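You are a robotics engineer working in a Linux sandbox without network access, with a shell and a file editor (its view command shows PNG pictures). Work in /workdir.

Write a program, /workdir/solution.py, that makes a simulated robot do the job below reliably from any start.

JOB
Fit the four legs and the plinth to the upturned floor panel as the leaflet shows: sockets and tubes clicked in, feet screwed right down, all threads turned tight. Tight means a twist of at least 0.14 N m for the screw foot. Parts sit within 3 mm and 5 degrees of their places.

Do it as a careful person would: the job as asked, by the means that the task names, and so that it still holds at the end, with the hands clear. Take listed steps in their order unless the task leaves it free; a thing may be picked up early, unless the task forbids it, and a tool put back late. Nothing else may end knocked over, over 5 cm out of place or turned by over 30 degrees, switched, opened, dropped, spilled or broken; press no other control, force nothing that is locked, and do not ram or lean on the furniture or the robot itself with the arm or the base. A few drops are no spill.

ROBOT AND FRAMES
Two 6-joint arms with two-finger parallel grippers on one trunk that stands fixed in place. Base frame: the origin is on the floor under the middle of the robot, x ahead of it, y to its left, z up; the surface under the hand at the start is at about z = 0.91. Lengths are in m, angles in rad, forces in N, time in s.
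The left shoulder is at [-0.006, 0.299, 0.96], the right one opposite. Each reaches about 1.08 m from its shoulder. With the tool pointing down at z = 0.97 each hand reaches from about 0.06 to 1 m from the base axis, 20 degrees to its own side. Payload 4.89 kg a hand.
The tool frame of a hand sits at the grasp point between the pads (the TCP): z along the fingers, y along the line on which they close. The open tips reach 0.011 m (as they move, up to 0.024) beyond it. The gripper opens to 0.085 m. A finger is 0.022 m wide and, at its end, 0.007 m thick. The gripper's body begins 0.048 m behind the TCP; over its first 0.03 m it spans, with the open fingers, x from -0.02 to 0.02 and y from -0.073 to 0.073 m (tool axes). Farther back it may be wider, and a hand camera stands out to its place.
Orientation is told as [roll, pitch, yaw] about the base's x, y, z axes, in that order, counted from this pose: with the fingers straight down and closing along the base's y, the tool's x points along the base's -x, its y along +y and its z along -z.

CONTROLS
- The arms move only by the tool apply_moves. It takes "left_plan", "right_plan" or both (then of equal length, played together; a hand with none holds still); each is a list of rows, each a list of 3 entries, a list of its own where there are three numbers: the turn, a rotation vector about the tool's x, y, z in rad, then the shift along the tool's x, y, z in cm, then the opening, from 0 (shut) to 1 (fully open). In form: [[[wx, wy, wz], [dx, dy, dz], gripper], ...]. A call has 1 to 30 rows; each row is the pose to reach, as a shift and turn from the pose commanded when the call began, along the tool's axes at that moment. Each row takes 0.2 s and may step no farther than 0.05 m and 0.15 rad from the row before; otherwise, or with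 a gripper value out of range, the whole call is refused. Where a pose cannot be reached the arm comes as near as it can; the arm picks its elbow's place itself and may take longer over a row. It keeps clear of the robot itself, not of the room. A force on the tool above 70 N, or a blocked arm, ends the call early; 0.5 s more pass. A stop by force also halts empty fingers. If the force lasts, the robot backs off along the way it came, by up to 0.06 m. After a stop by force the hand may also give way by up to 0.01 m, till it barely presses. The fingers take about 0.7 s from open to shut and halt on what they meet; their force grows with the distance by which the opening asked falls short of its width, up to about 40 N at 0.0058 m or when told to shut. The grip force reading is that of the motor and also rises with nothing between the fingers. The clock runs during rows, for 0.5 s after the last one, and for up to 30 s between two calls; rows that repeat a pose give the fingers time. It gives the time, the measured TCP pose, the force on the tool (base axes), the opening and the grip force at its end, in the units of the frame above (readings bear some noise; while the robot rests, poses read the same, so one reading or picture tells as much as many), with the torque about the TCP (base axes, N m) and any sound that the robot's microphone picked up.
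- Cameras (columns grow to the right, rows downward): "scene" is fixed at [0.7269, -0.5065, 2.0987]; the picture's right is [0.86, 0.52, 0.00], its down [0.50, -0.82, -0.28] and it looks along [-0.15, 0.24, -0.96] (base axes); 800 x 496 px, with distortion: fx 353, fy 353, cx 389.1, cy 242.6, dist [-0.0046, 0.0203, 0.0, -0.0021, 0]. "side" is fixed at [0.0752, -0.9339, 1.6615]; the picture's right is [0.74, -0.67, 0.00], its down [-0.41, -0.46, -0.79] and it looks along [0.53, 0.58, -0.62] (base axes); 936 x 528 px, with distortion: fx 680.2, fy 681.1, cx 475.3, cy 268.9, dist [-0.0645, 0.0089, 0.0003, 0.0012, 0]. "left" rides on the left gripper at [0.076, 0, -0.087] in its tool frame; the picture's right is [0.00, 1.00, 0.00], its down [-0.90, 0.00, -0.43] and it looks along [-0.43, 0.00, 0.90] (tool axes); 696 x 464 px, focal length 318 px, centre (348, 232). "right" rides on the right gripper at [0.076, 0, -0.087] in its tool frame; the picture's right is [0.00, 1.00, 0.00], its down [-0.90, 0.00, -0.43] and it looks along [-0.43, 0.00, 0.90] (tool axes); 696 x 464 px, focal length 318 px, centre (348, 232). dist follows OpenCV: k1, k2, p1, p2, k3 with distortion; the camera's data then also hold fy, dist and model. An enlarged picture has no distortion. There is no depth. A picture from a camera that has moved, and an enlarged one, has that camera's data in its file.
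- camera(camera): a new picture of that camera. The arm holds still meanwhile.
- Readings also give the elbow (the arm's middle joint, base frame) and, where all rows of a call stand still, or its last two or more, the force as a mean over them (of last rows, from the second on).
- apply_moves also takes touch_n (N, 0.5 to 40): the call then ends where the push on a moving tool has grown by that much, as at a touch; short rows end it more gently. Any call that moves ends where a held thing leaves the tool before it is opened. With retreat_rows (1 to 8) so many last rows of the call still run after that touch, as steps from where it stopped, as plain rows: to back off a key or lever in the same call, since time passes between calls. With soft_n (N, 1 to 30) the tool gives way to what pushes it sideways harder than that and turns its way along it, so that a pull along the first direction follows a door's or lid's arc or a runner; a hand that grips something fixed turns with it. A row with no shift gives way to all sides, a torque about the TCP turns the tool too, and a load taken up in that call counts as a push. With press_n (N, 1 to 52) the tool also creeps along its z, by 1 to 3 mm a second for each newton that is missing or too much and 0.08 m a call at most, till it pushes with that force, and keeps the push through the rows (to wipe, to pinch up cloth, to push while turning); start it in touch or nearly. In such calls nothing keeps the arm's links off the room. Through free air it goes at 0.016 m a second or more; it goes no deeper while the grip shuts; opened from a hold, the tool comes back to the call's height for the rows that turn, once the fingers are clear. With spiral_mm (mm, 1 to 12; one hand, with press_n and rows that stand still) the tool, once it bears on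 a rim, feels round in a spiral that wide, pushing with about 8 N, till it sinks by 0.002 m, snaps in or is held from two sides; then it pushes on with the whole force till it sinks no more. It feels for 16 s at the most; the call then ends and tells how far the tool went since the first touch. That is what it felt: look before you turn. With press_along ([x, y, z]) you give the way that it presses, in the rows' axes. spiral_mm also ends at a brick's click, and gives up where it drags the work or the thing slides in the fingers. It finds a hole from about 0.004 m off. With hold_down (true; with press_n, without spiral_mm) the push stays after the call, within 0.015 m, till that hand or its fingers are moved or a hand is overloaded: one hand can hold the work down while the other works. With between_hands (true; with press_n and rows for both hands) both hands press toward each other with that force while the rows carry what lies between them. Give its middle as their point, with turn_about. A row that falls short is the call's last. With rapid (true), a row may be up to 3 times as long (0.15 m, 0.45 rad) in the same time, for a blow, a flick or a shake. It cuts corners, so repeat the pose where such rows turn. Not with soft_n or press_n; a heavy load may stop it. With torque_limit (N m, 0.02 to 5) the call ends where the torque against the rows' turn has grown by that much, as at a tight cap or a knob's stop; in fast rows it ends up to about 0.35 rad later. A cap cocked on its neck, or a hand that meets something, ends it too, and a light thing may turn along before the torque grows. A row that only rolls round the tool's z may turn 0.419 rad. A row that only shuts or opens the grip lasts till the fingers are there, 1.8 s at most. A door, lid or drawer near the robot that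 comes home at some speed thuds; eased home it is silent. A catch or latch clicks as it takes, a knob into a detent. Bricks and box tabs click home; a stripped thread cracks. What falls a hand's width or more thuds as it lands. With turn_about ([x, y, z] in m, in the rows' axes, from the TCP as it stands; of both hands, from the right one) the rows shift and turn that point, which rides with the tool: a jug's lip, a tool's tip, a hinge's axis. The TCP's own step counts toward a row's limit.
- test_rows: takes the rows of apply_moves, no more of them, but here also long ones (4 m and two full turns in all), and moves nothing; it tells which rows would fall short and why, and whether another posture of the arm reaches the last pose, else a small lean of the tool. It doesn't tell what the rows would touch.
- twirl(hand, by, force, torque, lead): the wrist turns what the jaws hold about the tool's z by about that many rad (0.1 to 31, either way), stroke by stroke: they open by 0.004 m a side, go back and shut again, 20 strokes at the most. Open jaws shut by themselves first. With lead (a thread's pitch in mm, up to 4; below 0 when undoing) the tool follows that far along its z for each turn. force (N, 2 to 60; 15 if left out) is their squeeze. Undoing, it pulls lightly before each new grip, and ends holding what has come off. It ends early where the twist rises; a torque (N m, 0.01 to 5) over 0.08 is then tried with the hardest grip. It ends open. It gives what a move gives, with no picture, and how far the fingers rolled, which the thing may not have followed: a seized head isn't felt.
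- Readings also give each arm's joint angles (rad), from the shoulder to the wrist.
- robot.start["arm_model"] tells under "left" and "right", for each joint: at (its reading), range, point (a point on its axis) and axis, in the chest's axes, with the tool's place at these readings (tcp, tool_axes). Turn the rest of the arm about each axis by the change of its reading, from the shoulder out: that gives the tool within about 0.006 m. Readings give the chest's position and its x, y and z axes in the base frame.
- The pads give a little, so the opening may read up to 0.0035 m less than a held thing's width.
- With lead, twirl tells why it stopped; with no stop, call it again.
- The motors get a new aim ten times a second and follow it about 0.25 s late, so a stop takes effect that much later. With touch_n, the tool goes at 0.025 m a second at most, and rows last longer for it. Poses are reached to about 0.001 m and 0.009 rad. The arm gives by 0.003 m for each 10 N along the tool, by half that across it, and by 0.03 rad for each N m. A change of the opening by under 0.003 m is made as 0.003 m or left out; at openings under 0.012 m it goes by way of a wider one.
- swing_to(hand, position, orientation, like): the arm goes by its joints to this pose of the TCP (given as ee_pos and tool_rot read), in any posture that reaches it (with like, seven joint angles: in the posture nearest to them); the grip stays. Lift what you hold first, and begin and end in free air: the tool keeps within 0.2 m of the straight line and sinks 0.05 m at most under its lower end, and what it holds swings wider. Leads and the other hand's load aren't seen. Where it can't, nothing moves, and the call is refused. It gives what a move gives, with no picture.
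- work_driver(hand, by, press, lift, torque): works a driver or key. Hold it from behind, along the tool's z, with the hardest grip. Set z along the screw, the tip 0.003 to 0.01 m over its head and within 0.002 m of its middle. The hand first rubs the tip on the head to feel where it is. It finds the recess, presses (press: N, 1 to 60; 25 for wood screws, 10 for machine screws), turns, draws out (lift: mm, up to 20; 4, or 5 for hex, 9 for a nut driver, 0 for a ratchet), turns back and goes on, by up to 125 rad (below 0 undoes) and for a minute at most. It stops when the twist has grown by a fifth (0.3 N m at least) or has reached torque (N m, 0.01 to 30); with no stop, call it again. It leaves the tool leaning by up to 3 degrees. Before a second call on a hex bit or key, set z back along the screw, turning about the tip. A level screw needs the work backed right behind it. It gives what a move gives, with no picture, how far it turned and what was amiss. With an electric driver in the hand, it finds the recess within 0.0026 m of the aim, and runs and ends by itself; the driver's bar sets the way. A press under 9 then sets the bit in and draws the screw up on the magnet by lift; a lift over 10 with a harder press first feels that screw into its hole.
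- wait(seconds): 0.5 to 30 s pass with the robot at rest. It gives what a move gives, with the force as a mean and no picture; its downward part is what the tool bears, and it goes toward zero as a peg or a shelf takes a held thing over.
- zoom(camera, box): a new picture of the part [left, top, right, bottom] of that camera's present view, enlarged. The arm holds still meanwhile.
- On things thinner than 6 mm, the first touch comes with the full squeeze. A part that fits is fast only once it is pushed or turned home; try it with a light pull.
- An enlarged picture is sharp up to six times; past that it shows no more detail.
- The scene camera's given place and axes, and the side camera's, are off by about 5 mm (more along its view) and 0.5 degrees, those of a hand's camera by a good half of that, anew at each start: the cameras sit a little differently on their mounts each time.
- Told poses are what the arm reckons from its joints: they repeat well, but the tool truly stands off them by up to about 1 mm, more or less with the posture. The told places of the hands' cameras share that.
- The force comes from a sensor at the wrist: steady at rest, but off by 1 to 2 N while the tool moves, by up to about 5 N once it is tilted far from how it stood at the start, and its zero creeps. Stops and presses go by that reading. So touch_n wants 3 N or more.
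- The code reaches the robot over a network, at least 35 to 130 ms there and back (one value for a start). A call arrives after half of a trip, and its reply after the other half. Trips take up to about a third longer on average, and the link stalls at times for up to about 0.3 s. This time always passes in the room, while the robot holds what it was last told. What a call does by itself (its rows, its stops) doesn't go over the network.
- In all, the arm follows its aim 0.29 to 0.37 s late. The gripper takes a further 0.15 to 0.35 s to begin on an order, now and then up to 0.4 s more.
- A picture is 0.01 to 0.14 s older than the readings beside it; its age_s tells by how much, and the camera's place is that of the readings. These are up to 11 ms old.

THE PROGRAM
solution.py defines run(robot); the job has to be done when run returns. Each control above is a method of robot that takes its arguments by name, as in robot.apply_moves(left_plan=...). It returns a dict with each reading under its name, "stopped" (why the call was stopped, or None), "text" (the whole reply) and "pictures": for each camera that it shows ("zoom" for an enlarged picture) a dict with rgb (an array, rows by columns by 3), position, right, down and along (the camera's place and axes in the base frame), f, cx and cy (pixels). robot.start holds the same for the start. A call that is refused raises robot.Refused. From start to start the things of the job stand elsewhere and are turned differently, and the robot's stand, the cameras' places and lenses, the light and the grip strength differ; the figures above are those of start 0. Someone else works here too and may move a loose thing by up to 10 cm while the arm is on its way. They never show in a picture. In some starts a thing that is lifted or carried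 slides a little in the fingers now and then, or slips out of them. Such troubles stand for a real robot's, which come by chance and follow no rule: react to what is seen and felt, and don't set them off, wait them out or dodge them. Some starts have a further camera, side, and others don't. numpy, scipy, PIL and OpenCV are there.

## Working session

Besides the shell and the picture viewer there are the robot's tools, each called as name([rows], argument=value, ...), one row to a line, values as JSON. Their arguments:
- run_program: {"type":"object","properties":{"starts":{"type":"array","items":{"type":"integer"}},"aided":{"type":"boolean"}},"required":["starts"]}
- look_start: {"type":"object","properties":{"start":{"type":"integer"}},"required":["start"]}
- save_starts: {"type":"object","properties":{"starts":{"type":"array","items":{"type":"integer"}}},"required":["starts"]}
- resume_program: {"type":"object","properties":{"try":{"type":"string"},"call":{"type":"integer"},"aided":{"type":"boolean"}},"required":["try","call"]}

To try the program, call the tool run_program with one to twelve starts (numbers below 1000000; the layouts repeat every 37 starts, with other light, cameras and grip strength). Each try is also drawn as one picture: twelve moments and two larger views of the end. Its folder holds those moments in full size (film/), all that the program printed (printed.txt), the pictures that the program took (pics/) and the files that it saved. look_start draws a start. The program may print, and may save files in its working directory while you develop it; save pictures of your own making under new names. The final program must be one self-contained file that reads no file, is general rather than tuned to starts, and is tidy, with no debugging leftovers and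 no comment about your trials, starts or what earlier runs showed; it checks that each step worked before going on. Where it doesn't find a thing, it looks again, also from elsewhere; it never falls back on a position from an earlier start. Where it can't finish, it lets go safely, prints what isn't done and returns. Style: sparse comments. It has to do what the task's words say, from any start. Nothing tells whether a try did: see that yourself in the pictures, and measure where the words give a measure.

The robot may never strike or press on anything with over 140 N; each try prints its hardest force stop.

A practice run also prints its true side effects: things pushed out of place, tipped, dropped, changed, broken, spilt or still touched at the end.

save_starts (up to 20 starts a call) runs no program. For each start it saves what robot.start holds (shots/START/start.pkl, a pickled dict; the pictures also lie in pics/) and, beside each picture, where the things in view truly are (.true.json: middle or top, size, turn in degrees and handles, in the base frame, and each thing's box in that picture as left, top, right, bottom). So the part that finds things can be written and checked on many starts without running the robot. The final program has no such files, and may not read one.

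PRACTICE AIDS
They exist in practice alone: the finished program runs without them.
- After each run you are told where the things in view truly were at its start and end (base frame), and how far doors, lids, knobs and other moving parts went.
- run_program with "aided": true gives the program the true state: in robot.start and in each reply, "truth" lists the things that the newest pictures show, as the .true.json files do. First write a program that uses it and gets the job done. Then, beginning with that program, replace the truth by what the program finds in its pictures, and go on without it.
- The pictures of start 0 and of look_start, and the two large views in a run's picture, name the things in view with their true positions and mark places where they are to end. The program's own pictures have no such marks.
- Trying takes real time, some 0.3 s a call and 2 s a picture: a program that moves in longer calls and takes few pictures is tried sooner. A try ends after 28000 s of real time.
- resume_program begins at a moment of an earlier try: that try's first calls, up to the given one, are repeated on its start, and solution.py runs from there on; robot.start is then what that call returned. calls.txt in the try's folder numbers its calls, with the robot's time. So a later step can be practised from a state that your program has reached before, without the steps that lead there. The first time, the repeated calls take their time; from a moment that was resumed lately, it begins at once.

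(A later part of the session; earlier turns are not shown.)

```bash
cd /workdir && cat src/a_geometry.py src/b_arms.py
```

```text
"""Fits sockets, tubes, plinth and feet to the upturned floor panel, in the leaflet's order."""
import contextlib
import itertools
from functools import cached_property

import cv2
import numpy as np
from scipy.spatial.transform import Rotation

EX, EY, EZ = np.eye(3)
rad = np.radians
norm = np.linalg.norm


class Mishap(Exception):
    """A step that did not work and may be tried again."""


# ---------------------------------------------------------------- geometry

def unit(v):
    return v / np.maximum(norm(v, axis=-1, keepdims=True), 1e-12)


def pose(p=(0, 0, 0), R=np.eye(3)):
    p = np.asarray(p, float)
    T = np.zeros(np.broadcast_shapes(p.shape[:-1], R.shape[:-2]) + (4, 4))
    T[..., :3, :3], T[..., :3, 3], T[..., 3, 3] = R, p, 1
    return T


def turn(axis, angle=1.0):
    v = np.asarray(angle, float)[..., None] * axis
    return pose(R=Rotation.from_rotvec(v.reshape(-1, 3)).as_matrix().reshape(v.shape + (3,)))


def along(axis, distance):
    return pose(np.asarray(distance, float)[..., None] * axis)


def inv(T):
    return np.linalg.inv(T)


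def place(T, points):
    return points @ np.swapaxes(T[..., :3, :3], -1, -2) + T[..., None, :3, 3]


def rotvec(T):
    return Rotation.from_matrix(T[..., :3, :3]).as_rotvec()


def axes(z, x):
    y = unit(np.cross(z, x))
    return np.stack(np.broadcast_arrays(np.cross(y, unit(z)), y, unit(z)), -1)


def heading(angle):
    return np.stack([np.cos(angle), np.sin(angle), np.zeros_like(angle)], -1)


def leaning(tilt, azimuth):
    return np.sin(tilt)[..., None] * heading(azimuth) + np.cos(tilt)[..., None] * EZ


def level(T):
    return pose(T[:3, 3]) @ turn(EZ, np.arctan2(T[1, 0], T[0, 0]))


def at_height(T, z):
    return along(EZ, z - T[..., 2, 3]) @ T


def grid(*ranges):
    return np.stack(np.meshgrid(*ranges, indexing='ij'), -1).reshape(-1, len(ranges)).astype(float)


def span(half, step):
    n = round(half / step)
    return np.arange(-n, n + 1) * step


class Solid:
    """A box (three half sizes) or an upright cylinder (radius, half height)."""

    def __init__(self, centre, half):
        self.centre, self.half = np.array(centre, float), np.array(half, float)
        if len(half) == 3:
            self.corners = self.centre + grid([-1, 1], [-1, 1], [-1, 1]) * self.half
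        else:
            rim = heading(np.arange(32) * np.pi / 16) * half[0] * 1.003
            self.corners = self.centre + np.r_[rim - half[1] * EZ, rim + half[1] * EZ]

    def distance(self, points):
        x, y, z = (np.abs(points[..., i] - self.centre[i]) for i in range(3))
        sides = [q - h for q, h in zip((x, y, z) if len(self.half) == 3 else (np.sqrt(x * x + y * y), z), self.half)]
        return np.sqrt(sum(np.maximum(q, 0) ** 2 for q in sides)) + np.minimum(np.maximum.reduce(sides), 0)


class Shape:
    """Solids to keep clear of, convex pieces to be seen, and the tone that they are told by."""

    def __init__(self, name, solids, tone='dark', pieces=None, mouths=(), facing=0):
        self.name, self.solids, self.tone, self.facing = name, solids, tone, facing
        self.mouths = [Shape('mouth', [Solid((0, 0, z), (r, 0))], 'hole', facing=1 if z else -1) for r, z in mouths]
        self.pieces = pieces or [s.corners for s in solids]
        self.corners = np.concatenate(self.pieces)
        self.middle = (self.corners.min(0) + self.corners.max(0)) / 2
        self.height = self.corners[:, 2].max()

    def distance(self, points):
        return np.min([s.distance(points) for s in self.solids], 0)

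    @cached_property
    def balls(self):
        balls = []
        for s in self.solids:
            r = min(s.half.min(), 0.008)
            sizes = s.half[[0, 0, 1]] if len(s.half) == 2 else s.half
            points = s.centre + grid(*[np.linspace(r - h, h - r, 1 + int(min(h, 0.1) / 0.008)) for h in sizes])
            points = np.unique(points[s.distance(points) < -0.6 * r].round(5), axis=0)
            balls.append(np.c_[points, np.full(len(points), r)])
        return np.concatenate(balls)


class Body:
    def __init__(self, shape, T):
        self.shape, self.T = shape, T
        self.score = 0

    @property
    def middle(self):
        return place(self.T, self.shape.middle[None])[0]

    def distance(self, points):
        return self.shape.distance(place(inv(self.T), points))


def turned(name, *sections, mouths=()):
    return Shape(name, [Solid((0, 0, (a + b) / 2), (r, (b - a) / 2)) for r, a, b in sections], mouths=mouths)


def clip_pieces(side):
    arc = heading(rad(np.linspace(-130, 130, 14)))
    ring = [np.array([d * r + z * EZ for d in arc[i:i + 2] for r in (0.0172, 0.021) for z in (-0.008, 0.008)])
            for i in range(13)]
    mount = [Solid((0.036, 0, 0), (0.016, 0.006, 0.006)), Solid((0.0525, 0, 0), (0.0015, 0.020, 0.014))]
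    return [piece + side * CLIP_Y * EY + CLIP_Z * EZ for piece in ring + [s.corners for s in mount]]


# Parts have their origin at the end that goes in first. The panel's origin is the middle of its
# top, x towards FRONT. The plinth's lies under the point between its clips, x towards its board.
TABLE_Z, TRAY_Z, PANEL_Z = 0.910, 0.919, 0.937
HOLES = np.array([(x, y, 0) for x in (0.0448, -0.1055) for y in (0.130, -0.130)])
CLIP_Y, CLIP_Z, BOARD_X, BOARD_TOP = 0.130, 0.0705, 0.062, 0.145
SOCKET = turned('socket', (0.0071, 0, 0.012), (0.028, 0.012, 0.017), (0.02075, 0.017, 0.043), mouths=[(0.0161, 0.043)])
TUBE = turned('tube', (0.0155, 0, 0.114), mouths=[(0.012, 0), (0.012, 0.114)])
FOOT = turned('foot', (0.01165, 0, 0.020), (0.01575, 0.020, 0.037), (0.024, 0.037, 0.051))
LEG = turned('leg', (0.028, 0.0015, 0.0065), (0.02075, 0.0065, 0.0325), (0.0155, 0.0325, 0.12))
PARTS = (SOCKET, TUBE, FOOT)
SEAT = {SOCKET: -0.0105, TUBE: 0.006, FOOT: 0.0995}
THREAD, PITCH = 0.0093, 0.003
PANEL = Shape('panel', [Solid((0, 0, -0.009), (0.150, 0.182, 0.009))], 'grey')
BORE = Shape('hole', [Solid((0, 0, 0), (0.0075, 0))], 'hole')
BORES = Shape('holes', [Solid(h, (0.0075, 0)) for h in HOLES], 'hole')
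BOARD = Shape('board', [Solid((BOARD_X, 0, BOARD_TOP / 2), (0.008, 0.2, BOARD_TOP / 2))], 'board')
CLIP = {side: Shape('clip', [Solid((0, side * CLIP_Y, CLIP_Z), (0.0205, 0.008)),
                             Solid((0.036, side * CLIP_Y, CLIP_Z), (0.018, 0.006, 0.006))], pieces=clip_pieces(side))
        for side in (1, -1)}
PLINTH = (BOARD, CLIP[1], CLIP[-1])
TRAY = Shape('tray', [Solid((0, 0, -0.0045), (0.1675, 0.4, 0.0045))]
             + [Solid((x, y, 0.009), (0.025, 0.08, 0.009)) for x in (0.123, -0.098) for y in (0.305, -0.305)]
             + [Solid((0.012, y, 0.011), (0.011, 0.011)) for y in (0.26, 0.35, -0.26, -0.35)], 'wood')
STAND = Shape('stand', [Solid((BOARD_X, 0, -0.005), (0.04, 0.2, 0.005)), Solid((BOARD_X, 0, 0.01), (0.035, 0.08, 0.012))], 'wood')
LEAFLET = Shape('leaflet', [Solid((0.01, 0, 0.145), (0.02, 0.22, 0.155))], 'grey')
SHELF = Body(Shape('shelf', [Solid((0, 0, 0), (0.2, 0.6, 0.05))], 'wood'), pose((0, 0, 0.80)))
UNSEEN = Body(Shape('unseen', [Solid((0, 0, 0), (0.5, 1, 0.08))]), pose((0.85, 0, 0.99)))


# ---------------------------------------------------------------- arms

SHOULDER = np.array([0.06, -0.42, 0.96])
UPPER_ARM, FOREARM, WRIST_SIDE, WRIST_OUT, WRIST_TO_TCP = 0.425, 0.392, 0.134, 0.1, 0.242
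JOINT_LOW = np.array([-1.4, -1.0, 0.14, -1.0, 0.25, -3.02])
JOINT_HIGH = np.array([1.6, 1.9, 2.75, 4.6, 2.85, 3.02])
FULL_GAP = 0.085
PADDING = np.array([1, 1, 1, 1.25])


def tip_reach(gap):
    return np.interp(gap, [0.02, 0.041, 0.049, 0.061, 0.072, 0.085], [0.0245, 0.023, 0.022, 0.019, 0.016, 0.011])


def finger_balls(gap, side):
    tip, inner = tip_reach(gap), gap / 2
    pad = [(inner + 0.002, tip - d, 0.002) for d in (0.002, 0.010, 0.019, 0.028, 0.036)]
    back = [(inner + 0.005, tip - 0.002, 0.002)] + [(inner + 0.0115, tip - d, 0.002) for d in (0.008, 0.020, 0.032)]
    links = [(inner + 0.022, tip - 0.050, 0.010), (inner / 2 + 0.040, -0.072, 0.011)]
    return np.array([(x, side * y, z, r) for y, z, r in pad + back for x in (-0.009, 0, 0.009)]
                    + [(x, side * y, z, r) for y, z, r in links for x in (-0.009, 0.009)])


def hand_balls(gap):
    palm = [(x, y, -0.061, 0.013) for x in (-0.009, 0.009) for y in (-0.03, -0.01, 0.01, 0.03)]
    palm += [(x, side * (gap / 2 + y), z, 0.006) for x in (-0.013, 0, 0.013) for side in (1, -1) for y, z in ((0.004, -0.034), (0, -0.044))]
    body = [(0, 0, -0.112, 0.041)] + [(0, 0, -z, 0.046) for z in (0.145, 0.18, 0.21, 0.245, 0.27)]
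    camera = [(0.082, y, -0.096, 0.028) for y in (-0.008, 0.008)] + [(0.055, 0, -0.12, 0.022)]
    return np.r_[finger_balls(gap, 1), finger_balls(gap, -1), palm + body + camera]


class Arm:
    def __init__(self, name, reading):
        self.name, self.side = name, 1 if name == 'left' else -1
        self.mirror = np.array([1, -self.side, 1])
        self.shoulder = SHOULDER * self.mirror
        self.opening, self.load, self.width, self.lens = FULL_GAP, [], 0, np.zeros(6)
        self.read(reading)

    def read(self, reading):
        R = Rotation.from_euler('xyz', reading[self.name + '_tool_rot']).as_matrix() * [-1, 1, -1]
        self.T = pose(reading[self.name + '_ee_pos'], R)
        self.gap = reading[self.name + '_finger_gap']
        self.force = np.array(reading[self.name + '_wrist_force'])
        self.torque = np.array(reading[self.name + '_wrist_torque'])

    def solve(self, T):
        """The joint angles for tool poses, and whether these are within reach."""
        x, z, p = (T[..., :3, i] * self.mirror for i in (0, 2, 3))
        wrist = p - WRIST_TO_TCP * z - SHOULDER
        far = np.maximum(np.hypot(wrist[..., 0], wrist[..., 1]), WRIST_SIDE)
        pan = np.arctan2(wrist[..., 1], wrist[..., 0]) - np.arcsin(WRIST_SIDE / far)
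        ahead = heading(pan)
        pitch = np.arctan2(-(z * ahead).sum(-1), -z[..., 2])
        out = np.cos(pitch)[..., None] * ahead - np.sin(pitch)[..., None] * EZ
        wrist = wrist - WRIST_OUT * out
        u, v = (wrist * ahead).sum(-1), wrist[..., 2]
        elbow = np.arccos(np.clip((u * u + v * v - UPPER_ARM ** 2 - FOREARM ** 2) / (2 * UPPER_ARM * FOREARM), -1, 1))
        lift = np.arctan2(u, v) - np.arctan2(FOREARM * np.sin(elbow), UPPER_ARM + FOREARM * np.cos(elbow))
        swing = np.arccos(np.clip((z * np.cross(EZ, ahead)).sum(-1), -1, 1))
        roll = np.arctan2(-(np.cross(z, out) * x).sum(-1), -(out * x).sum(-1))
        q = np.stack([pan, lift, elbow, lift + elbow - pitch, swing, roll], -1)
        return q, ((q > JOINT_LOW) & (q < JOINT_HIGH)).all(-1)

    def forward(self, q):
        """The tool poses for joint angles, and balls that fill the arm's links."""
        pan, lift, elbow, bend, swing, roll = np.moveaxis(q, -1, 0)
        across, pitch = heading(pan + np.pi / 2), lift + elbow - bend
        joint = SHOULDER + UPPER_ARM * leaning(lift, pan)
        end = joint + FOREARM * leaning(lift + elbow, pan)
        out = leaning(pitch + np.pi / 2, pan)
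        wrist = end + WRIST_SIDE * across + WRIST_OUT * out
        z = np.cos(swing)[..., None] * across - np.sin(swing)[..., None] * leaning(pitch, pan)
        x = -np.cos(roll)[..., None] * out - np.sin(roll)[..., None] * np.cross(z, out)
        links = [(SHOULDER + 0.138 * across, joint + 0.138 * across, 0.068, 6), (joint, joint, 0.075, 1),
                 (joint, end, 0.052, 9), (end - 0.015 * across, end + 0.09 * across, 0.05, 4),
                 (wrist - 0.125 * out, wrist - 0.04 * out, 0.05, 3)]
        balls = [np.concatenate([(a + t * (b - a)) * self.mirror, np.full(pan.shape + (1,), r)], -1)
                 for a, b, r, n in links for t in np.linspace(0, 1, n)]
        return pose((wrist + WRIST_TO_TCP * z) * self.mirror, axes(z * self.mirror, x * self.mirror)), np.stack(balls, -2)

    def balls(self, T, gap, load=()):
        local = np.concatenate([hand_balls(gap)] + [np.c_[place(b.T, b.shape.balls[:, :3]), b.shape.balls[:, 3]] for b in load])
        hand = np.concatenate([place(T, local[:, :3]), np.broadcast_to(local[:, 3:], T.shape[:-2] + (len(local), 1))], -1)
        return hand, self.forward(self.solve(T)[0])[1]

    def bulk(self, T=None):
        return np.concatenate(self.balls(self.T if T is None else T, self.gap, self.load))

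    def clearance(self, T, gap, bodies, bulk=None, load=()):
        """The least distance to the bodies, the table and the other arm's bulk; -1 out of reach."""
        shape, T = T.shape[:-2], T.reshape(-1, 4, 4)
        result = np.full(len(T), -1.0)
        within = np.flatnonzero(self.solve(T)[1])
        for part in np.array_split(within, 1 + len(within) // 400) if len(within) else ():
            hand, links = self.balls(T[part], gap, load)
            balls = np.concatenate([hand, links], 1)
            low, high = (balls[..., :3] - balls[..., 3:]).min(0) - 0.03, (balls[..., :3] + balls[..., 3:]).max(0) + 0.03
            least = np.where(balls[..., 0] > 0.3, balls[..., 2] - TABLE_Z - balls[..., 3], 1).min(1)
            least = np.minimum(least, ball_gap(hand[:, hand[0, :, 3] > 0.02], links[:, :15]))
            for body in bodies:
                corners = place(body.T, body.shape.corners)
                near = balls[:, ((high > corners.min(0)) & (low < corners.max(0))).all(1)]
                if near.size:
                    least = np.minimum(least, (body.distance(near[..., :3]) - near[..., 3]).min(1))
            if bulk is not None:
                near = ((high[:, None] + 0.04 > bulk[:, :3] - bulk[:, 3:]) & (low[:, None] - 0.04 < bulk[:, :3] + bulk[:, 3:])).all(2)
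                if near.any():
                    least = np.minimum(least, ball_gap(balls[:, near.any(1)] * PADDING, bulk[None, near.any(0)] * PADDING) - 0.005)
            result[part] = np.minimum(least, 0.03)
        return result.reshape(shape)

    def trace(self, waypoints):
        """Rows for a way that is straight in the joints between the waypoints."""
        q = self.solve(np.array(waypoints))[0]
        fine = np.concatenate([np.linspace(a, b, 60) for a, b in zip(q, q[1:])])
        T = self.forward(fine)[0]
        steps = inv(T[:-1]) @ T[1:]
        rows = np.r_[0, np.cumsum(np.maximum(norm(steps[:, :3, 3], axis=1) / 0.046, norm(rotvec(steps), axis=1) / 0.135))]
        marks = np.linspace(0, rows[-1], 2 * max(1, int(np.ceil(rows[-1]))) + 1)
        return self.forward(np.stack([np.interp(marks, rows, joint) for joint in fine.T], -1))[0]

    def raised(self, T, height):
        """The pose that much higher, drawn towards the shoulder as far as the reach asks."""
        inward = unit((self.shoulder - T[:3, 3]) * [1, 1, 0])
        options = along(inward, np.arange(0, 0.3, 0.015)) @ along(EZ, height) @ T
        return options[self.solve(options)[1].argmax()]

    def is_at(self, T):
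        miss = inv(T) @ self.T
        return norm(miss[:3, 3]) < 0.008 and norm(rotvec(miss)) < 0.04

    @property
    def holds(self):
        return abs(self.gap - self.width) < 0.004

    @property
    def rest(self):
        return pose((0.36, 0.56 * self.side, 1.26), axes(-EZ, -EX))


def ball_gap(a, b):
    pa, pb = a[..., :3], b[..., :3]
    square = (pa * pa).sum(-1)[..., None] + (pb * pb).sum(-1)[..., None, :] - 2 * pa @ np.swapaxes(pb, -1, -2)
    return (np.sqrt(np.maximum(square, 0)) - a[..., 3:] - b[..., None, :, 3]).min((-1, -2))


def blend(a, b, count):
    change, t = inv(a) @ b, np.linspace(0, 1, count + 1)[1:]
    return a @ along(change[:3, 3], t) @ turn(rotvec(change), t)


def line(a, b, step=0.04, angle=0.13):
    change = inv(a) @ b
    return blend(a, b, int(np.ceil(max(norm(change[:3, 3]) / step, norm(rotvec(change)) / angle, 1))))
```

```bash
cd /workdir && cat src/c_vision.py
```

```text
# ---------------------------------------------------------------- pictures

CAMERA = pose((0.076, 0, -0.087), axes(np.array([-0.4309, 0, 0.9024]), EY))


# How a thing's edge shows on the way out: weights of brightening, darkening and warming.
TONES = {'hole': (14, -14, 0), 'dark': (13, 8, 16), 'grey': (0, 0, 20), 'board': (8, 8, 20)}


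def nudge(T, change):
    return T @ pose(change[:3]) @ turn(change[3:])


class Picture:
    def __init__(self, data, arm=None, other=None):
        self.rgb = data['rgb'].astype(np.float32)
        self.size = np.array(self.rgb.shape[1::-1])
        self.f = np.array([data['f'], data.get('fy', data['f'])])
        self.centre = np.array([data['cx'], data['cy']]) - 0.5
        self.dist = data.get('dist')
        self.told = pose(data['position'], axes(np.array(data['along']), np.array(data['right'])))
        self.arm = arm
        self.aim(arm.lens if arm else np.zeros(6))
        self.fingers = np.zeros(self.rgb.shape[:2], np.uint8)
        if arm:
            self.mask_fingers(self.told @ inv(CAMERA), arm.gap)
        if other:
            self.mask_fingers(other.T, other.gap)
            for ball in np.concatenate(other.balls(other.T, other.gap)):
                if ball[3] > 0.02 and (ball[:3] - self.eye) @ self.T[:3, 2] > ball[3]:
                    self.paint(self.fingers, ball[:3] + ball[3] * heading(np.arange(12) * np.pi / 6) @ axes(ball[:3] - self.eye, self.T[:3, 0]).T)

    def mask_fingers(self, tool, gap):
        for side in (1, -1):
            balls = finger_balls(gap, side)
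            boxes = balls[:, None, :3] + grid([-1, 1], [-1, 1], [-1, 1]) * (balls[:, None, 3:] + 0.0015)
            for group in (boxes[:27], boxes[[12, 14, 24, 26, 27, 28]], boxes[27:]):
                self.paint(self.fingers, place(tool, group.reshape(-1, 3)))
        self.paint(self.fingers, place(tool, Solid((0, 0, -0.064), (0.021, 0.06, 0.009)).corners))

    def aim(self, lens):
        self.T = nudge(self.told, lens)
        self.eye = self.T[:3, 3]

    def project(self, points):
        v = (points - self.eye) @ self.T[:3, :3]
        xy = v[..., :2] / np.maximum(v[..., 2:], 0.01)
        if self.dist is not None:
            k1, k2, p1, p2, k3 = self.dist
            r2 = np.minimum((xy * xy).sum(-1, keepdims=True), 2)
            xy = xy * (1 + r2 * (k1 + r2 * (k2 + r2 * k3)) + 2 * (xy @ [p2, p1])[..., None]) + r2 * [p2, p1]
        return xy * self.f + self.centre

    def scale(self, point):
        return self.f[0] / max((point - self.eye) @ self.T[:3, 2], 0.02)

    def paint(self, mask, corners):
        uv = np.clip(self.project(corners), -4000, 4000)
        cv2.fillConvexPoly(mask, cv2.convexHull((uv * 16).astype(np.int32)), 1, shift=4)

    def cover(self, bodies):
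        mask = np.zeros_like(self.fingers)
        for body in bodies:
            for piece in body.shape.pieces:
                self.paint(mask, place(body.T, piece))
        return mask

    def pick(self, image, uv, outside=0):
        u, v = np.rint(uv[..., 0]).astype(int), np.rint(uv[..., 1]).astype(int)
        inside = (u >= 0) & (v >= 0) & (u < self.size[0]) & (v < self.size[1])
        return np.where(inside, image[v * inside, u * inside], outside)

    def sample(self, image, uv):
        return cv2.remap(image, uv.astype(np.float32), None, cv2.INTER_LINEAR, borderMode=cv2.BORDER_REPLICATE)

    def shows(self, points):
        return self.pick(self.fingers, self.project(points), 1) == 0

    @cached_property
    def warmth(self):
        """Red over blue: high on wood, low on everything that belongs to the job."""
        smooth = np.log(cv2.GaussianBlur(self.rgb, (0, 0), 1.2) + 6)
        return smooth[..., 0] - smooth[..., 2]

    @cached_property
    def light(self):
        return np.log(cv2.GaussianBlur(self.rgb.mean(2), (0, 0), 0.8) + 40)

    def outline(self, body):
        """Points on the body's outline, and its outward direction there in the picture."""
        points, normals = [np.zeros((0, 3))], [np.zeros((0, 2))]
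        if body.shape.facing and body.shape.facing * unit(self.eye - body.middle) @ body.T[:3, 2] < 0.25:
            return points[0], normals[0]
        for piece in body.shape.pieces:
            corners = place(body.T, piece)
            uv = self.project(corners)
            hull = cv2.convexHull(uv.astype(np.float32), returnPoints=False)[:, 0]
            side = uv[np.roll(hull, -1)] - uv[hull]
            length = np.r_[0, np.cumsum(norm(side, axis=1))]
            count = int(np.clip(length[-1] / 3, 4, 240))
            marks = (np.arange(count) + 0.5) * length[-1] / count
            i = np.clip(np.searchsorted(length, marks) - 1, 0, len(hull) - 1)
            t = ((marks - length[i]) / np.maximum(length[i + 1] - length[i], 1e-9))[:, None]
            points.append(corners[hull[i]] * (1 - t) + corners[np.roll(hull, -1)[i]] * t)
            normals.append(unit(side[i][:, ::-1] * [1, -1]))
        points, normals = np.concatenate(points), np.concatenate(normals)
        if len(body.shape.pieces) == 1:
            return points, normals
        free = self.pick(self.cover([body]), self.project(points) + 2.5 * normals) == 0
        return points[free], normals[free]

    def in_view(self, points, normals, hidden, screens):
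        """Which outline points are clear of the hidden pixels and not behind one of the screens."""
        uv = self.project(points)
        free = np.all([self.pick(hidden, uv + offset * normals, 1) == 0 for offset in (-3, 0, 4)], 0)
        rays = points + np.geomspace(0.006, 0.11, 10)[:, None, None] * unit(self.eye - points)
        for body in screens:
            free &= body.distance(rays).min(0) > 0
        return free

    def edges(self, body, hidden, reach, screens=()):
        """Outline points in view, their normals, how far out the edge lies (px) and how clear it is."""
        points, normals = self.outline(body)
        free = self.in_view(points, normals, hidden, screens)
        points, normals = points[free], normals[free]
        if len(points) < 5:
            return None
        offsets = span(reach + 1, 0.5)
        across = self.project(points)[:, None] + offsets[:, None] * normals[:, None]
        light, warmth = (p[:, 2:] - p[:, :-2] for p in (self.sample(self.light, across), self.sample(self.warmth, across)))
        brighter, darker, warmer = TONES[body.shape.tone]
        rise, offsets = np.where(light > 0, brighter, -darker) * light + warmer * warmth, offsets[1:-1]
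        peaks = (rise[:, 1:-1] >= rise[:, :-2]) & (rise[:, 1:-1] > rise[:, 2:])
        best = 1 + (peaks * rise[:, 1:-1].clip(0) * np.exp(-(offsets[1:-1] / reach) ** 2)).argmax(1)
        before, top, after = (rise[np.arange(len(best)), best + k] for k in (-1, 0, 1))
        found = offsets[best] + np.clip(0.25 * (after - before) / np.maximum(2 * top - before - after, 1e-6), -0.5, 0.5)
        return points, normals, found, np.clip(top, 0, 1) * peaks.any(1)


def robust_step(J, offsets, weights, drift, spread, scatter):
    """The change that explains the offsets best, with outliers discounted and a prior spread."""
    J, step = J * spread, np.zeros(len(spread))
    for width in (3 * scatter, 1.5 * scatter, scatter, scatter):
        w = weights / (1 + ((offsets - J @ step) / width) ** 2) / 2
        step = np.linalg.solve(J.T @ (J * w[:, None]) + np.eye(len(spread)), J.T @ (w * offsets) - drift / spread)
    return step * spread


def edge_slopes(picture, points, normals, frame):
    """How far the outline moves outward in the picture for each shift and turn in the frame."""
    directions = frame[:3, :3].T[:, None]
    moves = np.concatenate([np.broadcast_to(directions, (3, len(points), 3)), np.cross(directions, points - frame[:3, 3])])
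    return ((picture.project(points + 1e-5 * moves) - picture.project(points)) * normals).sum(-1).T / 1e-5


def fit(pictures, shapes, T, spread, others=(), reaches=(0.008, 0.005, 0.003, 0.002), frame=None):
    """Moves the shapes' pose onto their edges; gives it and the share of the outline that agrees.

    spread: how far the pose may shift along and turn about the frame's axes.
    """
    if frame is None:
        frame = pose(place(T, shapes[0].middle[None])[0])
    offset, drift, spread = inv(frame) @ T, np.zeros(6), np.maximum(spread, 1e-6)
    hidden = [p.fingers | p.cover(b for b in others if b.shape.tone == 'dark') for p in pictures]
    screens = [b for b in others if b.shape.tone != 'dark']
    shapes = list(shapes) + shapes[0].mouths
    agreement = 0
    for reach in reaches:
        T, rows = nudge(frame, drift) @ offset, []
        for picture, mask in zip(pictures, hidden):
            pixels = float(np.clip(reach * picture.scale(frame[:3, 3]), 2, 30))
            for shape in shapes:
                darker = [Body(s, T) for s in shapes if s.tone == 'dark' and shape is BOARD]
                found = picture.edges(Body(shape, T), mask | picture.cover(darker) if darker else mask, pixels, screens)
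                if found:
                    J = edge_slopes(picture, found[0], found[1], pose(drift[:3] @ frame[:3, :3].T) @ frame)
                    rows.append(np.c_[J, found[2], found[3], np.full(len(J), max(pixels / 4, 0.6))])
        if not rows:
            return T, 0
        rows = np.concatenate(rows)
        step = robust_step(rows[:, :6], rows[:, 6], rows[:, 7], drift, spread, rows[:, 8])
        drift = drift + step
        miss = rows[:, 6] - rows[:, :6] @ step
        agreement = (rows[:, 7] * np.exp(-0.5 * (miss / (2 * rows[:, 8])) ** 2)).sum() / (len(rows) + 10)
    return nudge(frame, drift) @ offset, agreement


def calibrate(pictures, panel):
    """Finds how each hand camera sits on its mount, together with the panel, from the holes."""
    arms = list(dict.fromkeys(p.arm for p in pictures))
    spread = np.r_[[0.01, 0.01, 1e-6, 1e-6, 1e-6, 0.03], np.tile([0.003] * 3 + [0.006] * 3, len(arms))]
    drift = np.zeros(len(spread))
    for shape, reach in [(PANEL, 12), (PANEL, 8), (PANEL, 5), (BORES, 5), (BORES, 3), (BORES, 2), (BORES, 2)]:
        blocks = []
        for picture in pictures:
            found = picture.edges(Body(shape, nudge(panel, drift[:6])), picture.fingers, reach)
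            if found:
                J, column = np.zeros((len(found[0]), len(spread))), 6 + 6 * arms.index(picture.arm)
                J[:, :6] = edge_slopes(picture, found[0], found[1], panel)
                J[:, column:column + 6] = -edge_slopes(picture, found[0], found[1], picture.T)
                blocks.append(np.c_[J, found[2], found[3]])
        if not blocks:
            return panel, 0
        rows = np.concatenate(blocks)
        bias = np.median(rows[:, -2]) if shape is BORES else 0
        drift += robust_step(rows[:, :-2], rows[:, -2] - bias, rows[:, -1], drift, spread, reach / 4)
        for i, arm in enumerate(arms):
            arm.lens = drift[6 + 6 * i:12 + 6 * i].copy()
        for picture in pictures:
            picture.aim(picture.arm.lens)
    return nudge(panel, drift[:6]), np.mean(rows[:, -1] * (np.abs(rows[:, -2] - bias) < 1))


def plate_scores(pictures, corner, sides, poses, band, shade=0.0):
    """How well a grey rectangle in each pose stands out against wood: by being cooler or, with shade, darker."""
    t = np.linspace(0.06, 0.94, 10)[:, None]
    a, b = np.array(sides)
    rim = corner + np.array([t * a, t * a + b, t * b, t * b + a])
    outward = np.array([-unit(b), unit(b), -unit(a), unit(a)])[:, None] * band
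    scores = np.zeros(len(poses))
    for p in pictures:
        tone = np.where(p.fingers, np.nan, p.warmth + shade * p.light)
        for part in np.array_split(np.arange(len(poses)), 1 + len(poses) // 4000):
            inner, outer = (p.pick(tone, p.project(place(poses[part], (rim + k * outward).reshape(-1, 3))), np.nan) for k in (-1, 1))
            scores[part] += np.nan_to_num(np.clip((outer - inner) / 0.3, -1, 1)).mean(1) / len(pictures)
    return scores


def plate_search(pictures, corner, sides, poses, band, shade=0.0):
    scores = plate_scores(pictures, corner, sides, poses, band, shade)
    return poses[scores.argmax()], scores.max()


def layouts(T, dx, dy, yaw):
    g = grid(dx, dy, yaw)
    return pose(T[:3, 3] + g * [1, 1, 0]) @ turn(EZ, g[:, 2]) @ pose(R=T[:3, :3])


def find_panel(pictures, near, reach, swing):
    corner, sides = np.array([-0.150, -0.182, 0]), (0.300 * EX, 0.364 * EY)
    T, _ = plate_search(pictures, corner, sides, layouts(near, span(reach, 0.015), span(reach, 0.015), span(swing, 0.1)), 0.016)
    T, score = plate_search(pictures, corner, sides, layouts(T, span(0.015, 0.003), span(0.015, 0.003), span(0.1, 0.02)), 0.007)
    return T, score


def blue_bar(pictures, panel):
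    """How much bluer than the panel the place of the bar beside FRONT is."""
    strip = grid(np.arange(0.110, 0.145, 0.001), np.r_[-0.14:-0.06:0.005, 0.06:0.14:0.005], [0])
    total = 0
    for p in pictures:
        uv = p.project(place(panel, strip))
        warmth = np.where(p.shows(place(panel, strip)), p.pick(p.warmth, uv), 0).reshape(35, -1)
        total += (np.median(warmth, 0) - warmth.min(0)).mean()
    return total


def find_tray(pictures, panel):
    """The tray lies about under the panel; its holders show as light blocks with dark holes."""
    holes = grid([0.123, -0.098], [0.26, 0.35, -0.26, -0.35], [0.017])
    rims = holes[:, None] + heading(np.arange(8) * np.pi / 4) * 0.019
    poses = layouts(pose(panel[:3, 3] * [1, 1, 0] + TRAY_Z * EZ), span(0.11, 0.003), span(0.11, 0.003), span(0.06, 0.015))
    ground = grid(span(0.36, 0.002), span(0.54, 0.002), [0])
    views = []
    for p in pictures:
        points = ground + panel[:3, 3]
        red = np.log(p.pick(cv2.GaussianBlur(p.rgb[..., 0], (0, 0), 1), p.project(points)) + 8)
        red = red.reshape(361, -1).astype(np.float32)
        ring = np.min([np.roll(red, d, (0, 1)) for d in np.rint((rims[0] - holes[0])[:, :2] / 0.002).astype(int)], 0)
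        views.append(np.where(p.shows(points).reshape(red.shape), np.clip(ring - red, 0, 0.5), 0))
    spots = cv2.GaussianBlur(np.sum(views, 0), (0, 0), 2)
    cells = np.rint((place(poses, holes)[..., :2] - panel[:2, 3] + [0.36, 0.54]) / 0.002).astype(int)
    scores = np.sqrt(spots[cells[..., 0], cells[..., 1]]).sum(1)
    return poses[(scores - 3 * norm(poses[:, :2, 3] - panel[:2, 3], axis=1)).argmax()]


def find_leaflet(pictures, panel):
    lean = turn(EY, 0.42)
    corner, sides = -0.21 * EY, (0.42 * EY, 0.29 * lean[:3, 2])
    near = pose(panel[:3, 3] * [1, 1, 0] + [0.35, -0.5, TABLE_Z]) @ turn(EZ, -0.2)
    T, _ = plate_search(pictures, corner, sides, layouts(near, span(0.22, 0.015), span(0.22, 0.015), span(0.6, 0.08)), 0.02)
    return T @ lean



def inward(mask):
    return cv2.distanceTransform(mask.astype(np.uint8), cv2.DIST_L2, 3)


def dark_depth(picture, ground, greys):
    """How far each pixel lies inside a patch that may be a part (px, below 0 outside, nan if unknown)."""
    scale, free = picture.scale(ground.mean(0)), picture.fingers == 0
    seen = picture.pick(picture.warmth, picture.project(ground[picture.shows(ground)]))
    cool = free & (picture.warmth < (np.percentile(seen, 80) if len(seen) else 0.5) - 0.25)
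    backdrop = cool & (inward(inward(cool) < 0.04 * scale) < 0.046 * scale)
    light = np.log(cv2.GaussianBlur(picture.rgb.mean(2), (0, 0), 1) + 5)
    regions = [free & (inward(picture.cover([body]) == 0) < 2.5) for body in greys]
    grey = np.any(regions, 0)
    wood, tone, size = (free & ~backdrop & ~grey).astype(np.float32), light + 6 * picture.warmth, (int(0.15 * scale) | 1,) * 2
    patch = tone < cv2.blur(tone * wood, size) / (cv2.blur(wood, size) + 1e-6) - 0.9
    for region in regions:
        if region.any():
            patch[region] = light[region] < np.median(light[region]) - 0.55
    patch = cv2.morphologyEx((patch & free).astype(np.uint8), cv2.MORPH_OPEN, np.ones((3, 3)))
    patch = cv2.morphologyEx(patch, cv2.MORPH_CLOSE, np.ones((5, 5)))
    depth = inward(patch) - inward(patch == 0)
    return np.where(free & (grey | ~backdrop), depth - 0.5 * np.sign(depth), np.nan)


def attitudes(shape):
    """Poses with the shape's middle at the origin and its axis in all directions."""
    steps = [(0, 1), (25, 8), (47, 12), (70, 16), (90, 18), (110, 16), (145, 8), (180, 1)]
    directions = np.concatenate([leaning(rad(np.full(n, tilt)), np.arange(n) * 2 * np.pi / n) for tilt, n in steps])
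    if shape is TUBE:
        directions = np.r_[[EZ], leaning(rad(np.full(18, 90)), np.arange(18) * np.pi / 18), directions[9:21]]
    return pose(R=axes(directions, np.array([0.83, 0.55, 0.07]))) @ pose(-shape.middle)


def guesses(pictures, depths, seed, shape):
    """The attitudes and places near the seed whose outlines follow the patches best."""
    poses = attitudes(shape)
    corners = place(poses, shape.corners)
    reach = (0.025, 0.01) if shape is TUBE else (0.015, 0.015)
    bearings = turn(EZ, np.arctan2(poses[:, 1, 2], poses[:, 0, 2]))
    shifts = place(bearings, grid(span(reach[0], 0.005), span(reach[1], 0.005), [0, 0.008, 0.017, 0.026]))
    middles = seed * [1, 1, 0] + (TABLE_Z - corners[..., 2].min(1))[:, None] * EZ
    corners = corners + middles[:, None]
    cost = np.zeros(shifts.shape[:2])
    for picture, depth in zip(pictures, depths):
        extreme = (picture.project(corners) @ heading(np.arange(16) * np.pi / 8)[:, :2].T).argmax(1)
        rim = np.take_along_axis(corners, extreme[..., None], 1)
        if shape is TUBE:
            rim = np.concatenate([rim, (rim + np.roll(rim, 1, 1)) / 2], 1)
        inside = picture.pick(depth, picture.project(rim[:, None] + shifts[:, :, None]), np.nan) / picture.scale(seed)
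        cost += np.nan_to_num(np.where(inside > 0, np.minimum(inside, 0.005), np.minimum(-inside, 0.012)), nan=0.003).mean(-1)
    return [(cost[i, k] / len(pictures), shape, pose(middles[i] + shifts[i, k]) @ poses[i]) for i, k in enumerate(cost.argmin(1))]


def fit_part(pictures, part, others, reaches=(0.009, 0.006, 0.004, 0.002)):
    T, agreement = fit(pictures, [part.shape], part.T, [0.01, 0.01, 0.01, 0.25, 0.25, 0], others, reaches, part.T @ pose(part.shape.middle))
    return Body(part.shape, T), agreement


def by_rings(pictures, tube, others=()):
    """The tube turned and slid so that its three light rings are at the top end, and how clear they are."""
    marks = np.arange(-0.02, 0.134, 0.0005)
    response = np.zeros(len(marks))
    for picture in pictures:
        eye = place(inv(tube.T), picture.eye[None])[0]
        around = 0.0155 * heading(np.arctan2(eye[1], eye[0]) + span(0.7, 0.1))
        uv = picture.project(place(tube.T, around[:, None] + marks[:, None] * EZ))
        seen = picture.pick(picture.fingers | picture.cover(b for b in others if b.shape.tone == 'dark'), uv, 1) == 0
        light = picture.sample(np.log(picture.rgb.mean(2) + 10), uv)
        profile = np.where(seen.sum(0) > 4, (light * seen).sum(0) / seen.sum(0).clip(1), np.nan)
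        rings, gaps, beside = ([np.roll(profile, k) for k in ks] for ks in ((-8, 0, 8), (-4, 4), (-13, 13)))
        contrast = np.nan_to_num(np.min(rings, 0) - (np.mean(gaps, 0) + np.max(beside, 0)) / 2).clip(0, 0.25)
        response += np.max([np.roll(contrast, k) - 0.005 * abs(k) for k in range(-3, 4)], 0) / len(pictures)
    near_end = np.abs(np.abs(marks - tube.shape.middle[2]) - 0.0473) < 0.022
    best = (response * near_end).argmax()
    flip = turn(EX, np.pi * (marks[best] < tube.shape.middle[2]))
    return Body(TUBE, tube.T @ along(EZ, marks[best]) @ flip @ along(EZ, 0.0097 - TUBE.height)), response[best]


def filling(pictures, depths, part, others):
    """The share of the part's outline that has a dark patch inside it and none outside."""
    marks = []
    for picture, depth in zip(pictures, depths):
        points, normals = picture.outline(part)
        uv, step = picture.project(points), 0.004 * picture.scale(part.middle) * normals
        inner, outer = (np.nan_to_num(np.sign(picture.pick(depth, uv + k * step, np.nan))) for k in (-1, 1))
        outer[picture.pick(picture.cover(b for b in others if b.shape.tone == 'dark'), uv + step) > 0] = -1
        free = picture.in_view(points, normals, picture.fingers, [b for b in others if b.shape.tone != 'dark'])
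        marks.append(np.where(free, np.where(inner < 0, -1, inner * (1 - outer) / 2), 0.2))
    return np.concatenate(marks).mean()


def overlap(a, b):
    balls = a.shape.balls
    return -(b.distance(place(a.T, balls[:, :3])) - balls[:, 3]).min()


def find_parts(pictures, centre, half, known):
    """The loose parts within that distance of the centre, each with a score."""
    ground = centre * [1, 1, 0] + grid(span(half[0], 0.004), span(half[1], 0.004), [TRAY_Z])
    depths = [dark_depth(p, ground[::7], [b for b in known if b.shape is PANEL]) for p in pictures]
    points = ground[:, None] + np.array([0.006, 0.018, 0.03, 0.045])[:, None] * EZ
    inside = np.array([p.pick(d, p.project(points), np.nan) / p.scale(centre) for p, d in zip(pictures, depths)])
    thick = np.where((~np.isnan(inside)).sum(0) >= 2, np.nan_to_num(inside, nan=1).min(0), 0)
    points, thick, found = points[thick > 0.008], thick[thick > 0.008], []
    apart = np.all([b.distance(points) > 0.004 for b in known if b.shape is not TRAY], 0)
    points, thick = points[apart], thick[apart]
    for _ in range(60):
        if not len(points):
            break
        seed = points[thick.argmax()]
        apart = norm((points - seed)[:, :2], axis=1) > 0.02
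        points, thick = points[apart], thick[apart]
        found += [g for shape in PARTS for g in sorted(guesses(pictures, depths, seed, shape), key=lambda g: g[0])[:6]]
    tried, scored = [], []
    for cost, shape, T in sorted(found, key=lambda g: g[0]):
        part = Body(shape, T)
        near = [(c, b) for c, b in tried if norm(b.middle - part.middle) < 0.022]
        if cost > min([0.0048] + [c + 0.0013 for c, _ in near]) or len(near) >= 8 or any(
                b.shape is shape and b.T[:3, 2] @ T[:3, 2] > 0.92 for _, b in near):
            continue
        tried.append((cost, part))
        part, agreement = fit_part(pictures, part, known)
        scored.append((agreement + filling(pictures, depths, part, known), part))
    parts = []
    for _, part in sorted(scored, key=lambda s: -s[0]):
        if all(overlap(part, b) < 0.006 for b in parts + known if b.shape is not TRAY):
            parts.append(part)
    scored = []
    for part in parts:
        others = known + [b for b in parts if b is not part]
        ringed, clear = by_rings(pictures, part, others) if part.shape is TUBE else (part, 1)
        part, agreement = fit_part(pictures, ringed if clear > 0.03 else part, others, (0.003, 0.002, 0.002))
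        scored.append((agreement + filling(pictures, depths, part, others) - 0.4 * (clear < 0.03), part))
    return scored


def fit_plinth(pictures, T, others, spread=(0.01, 0.01, 0, 0, 0, 0.05), reaches=(0.016, 0.012, 0.008, 0.005, 0.003, 0.002)):
    """The plinth's pose, and how well both its outline and its clips agree."""
    T, agreement = fit(pictures, PLINTH, T, spread, others, reaches)
    return T, min(agreement, fit(pictures, PLINTH[1:], T, np.full(6, 0.001), others + [Body(BOARD, T)], (0.003, 0.002))[1])


def find_plinth(pictures, centre, floors, reach, others):
    """The upright plinth near that place on one of the floors, whichever way it faces, and how well it agrees."""
    corner, sides, fits = -0.2 * EY, (0.4 * EY, BOARD_TOP * EZ), []
    poses = layouts(pose((*centre[:2], floors[0])), span(reach, 0.015), span(reach, 0.02), span(0.45, 0.075))
    scores = [plate_scores(pictures, corner, sides, poses, 0.02, shade) for shade in (0, 0.6)]
    for i in (0, 1, 0, 1, 0, 1):
        board = poses[scores[i].argmax()]
        for score in scores:
            score[norm(poses[:, :3, 3] - board[:3, 3], axis=1) < 0.025] = -1
        board, _ = plate_search(pictures, corner, sides, layouts(board, span(0.016, 0.004), span(0.02, 0.005), span(0.08, 0.02)), 0.01, 0.6 * i)
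        fits += [fit_plinth(pictures, at_height(board, z) @ turn(EZ, angle) @ along(EX, -BOARD_X), others)
                 for z in floors for angle in (0, np.pi)]
        if max(f[1] for f in fits) > 0.45:
            break
    return max(fits, key=lambda f: f[1])
```

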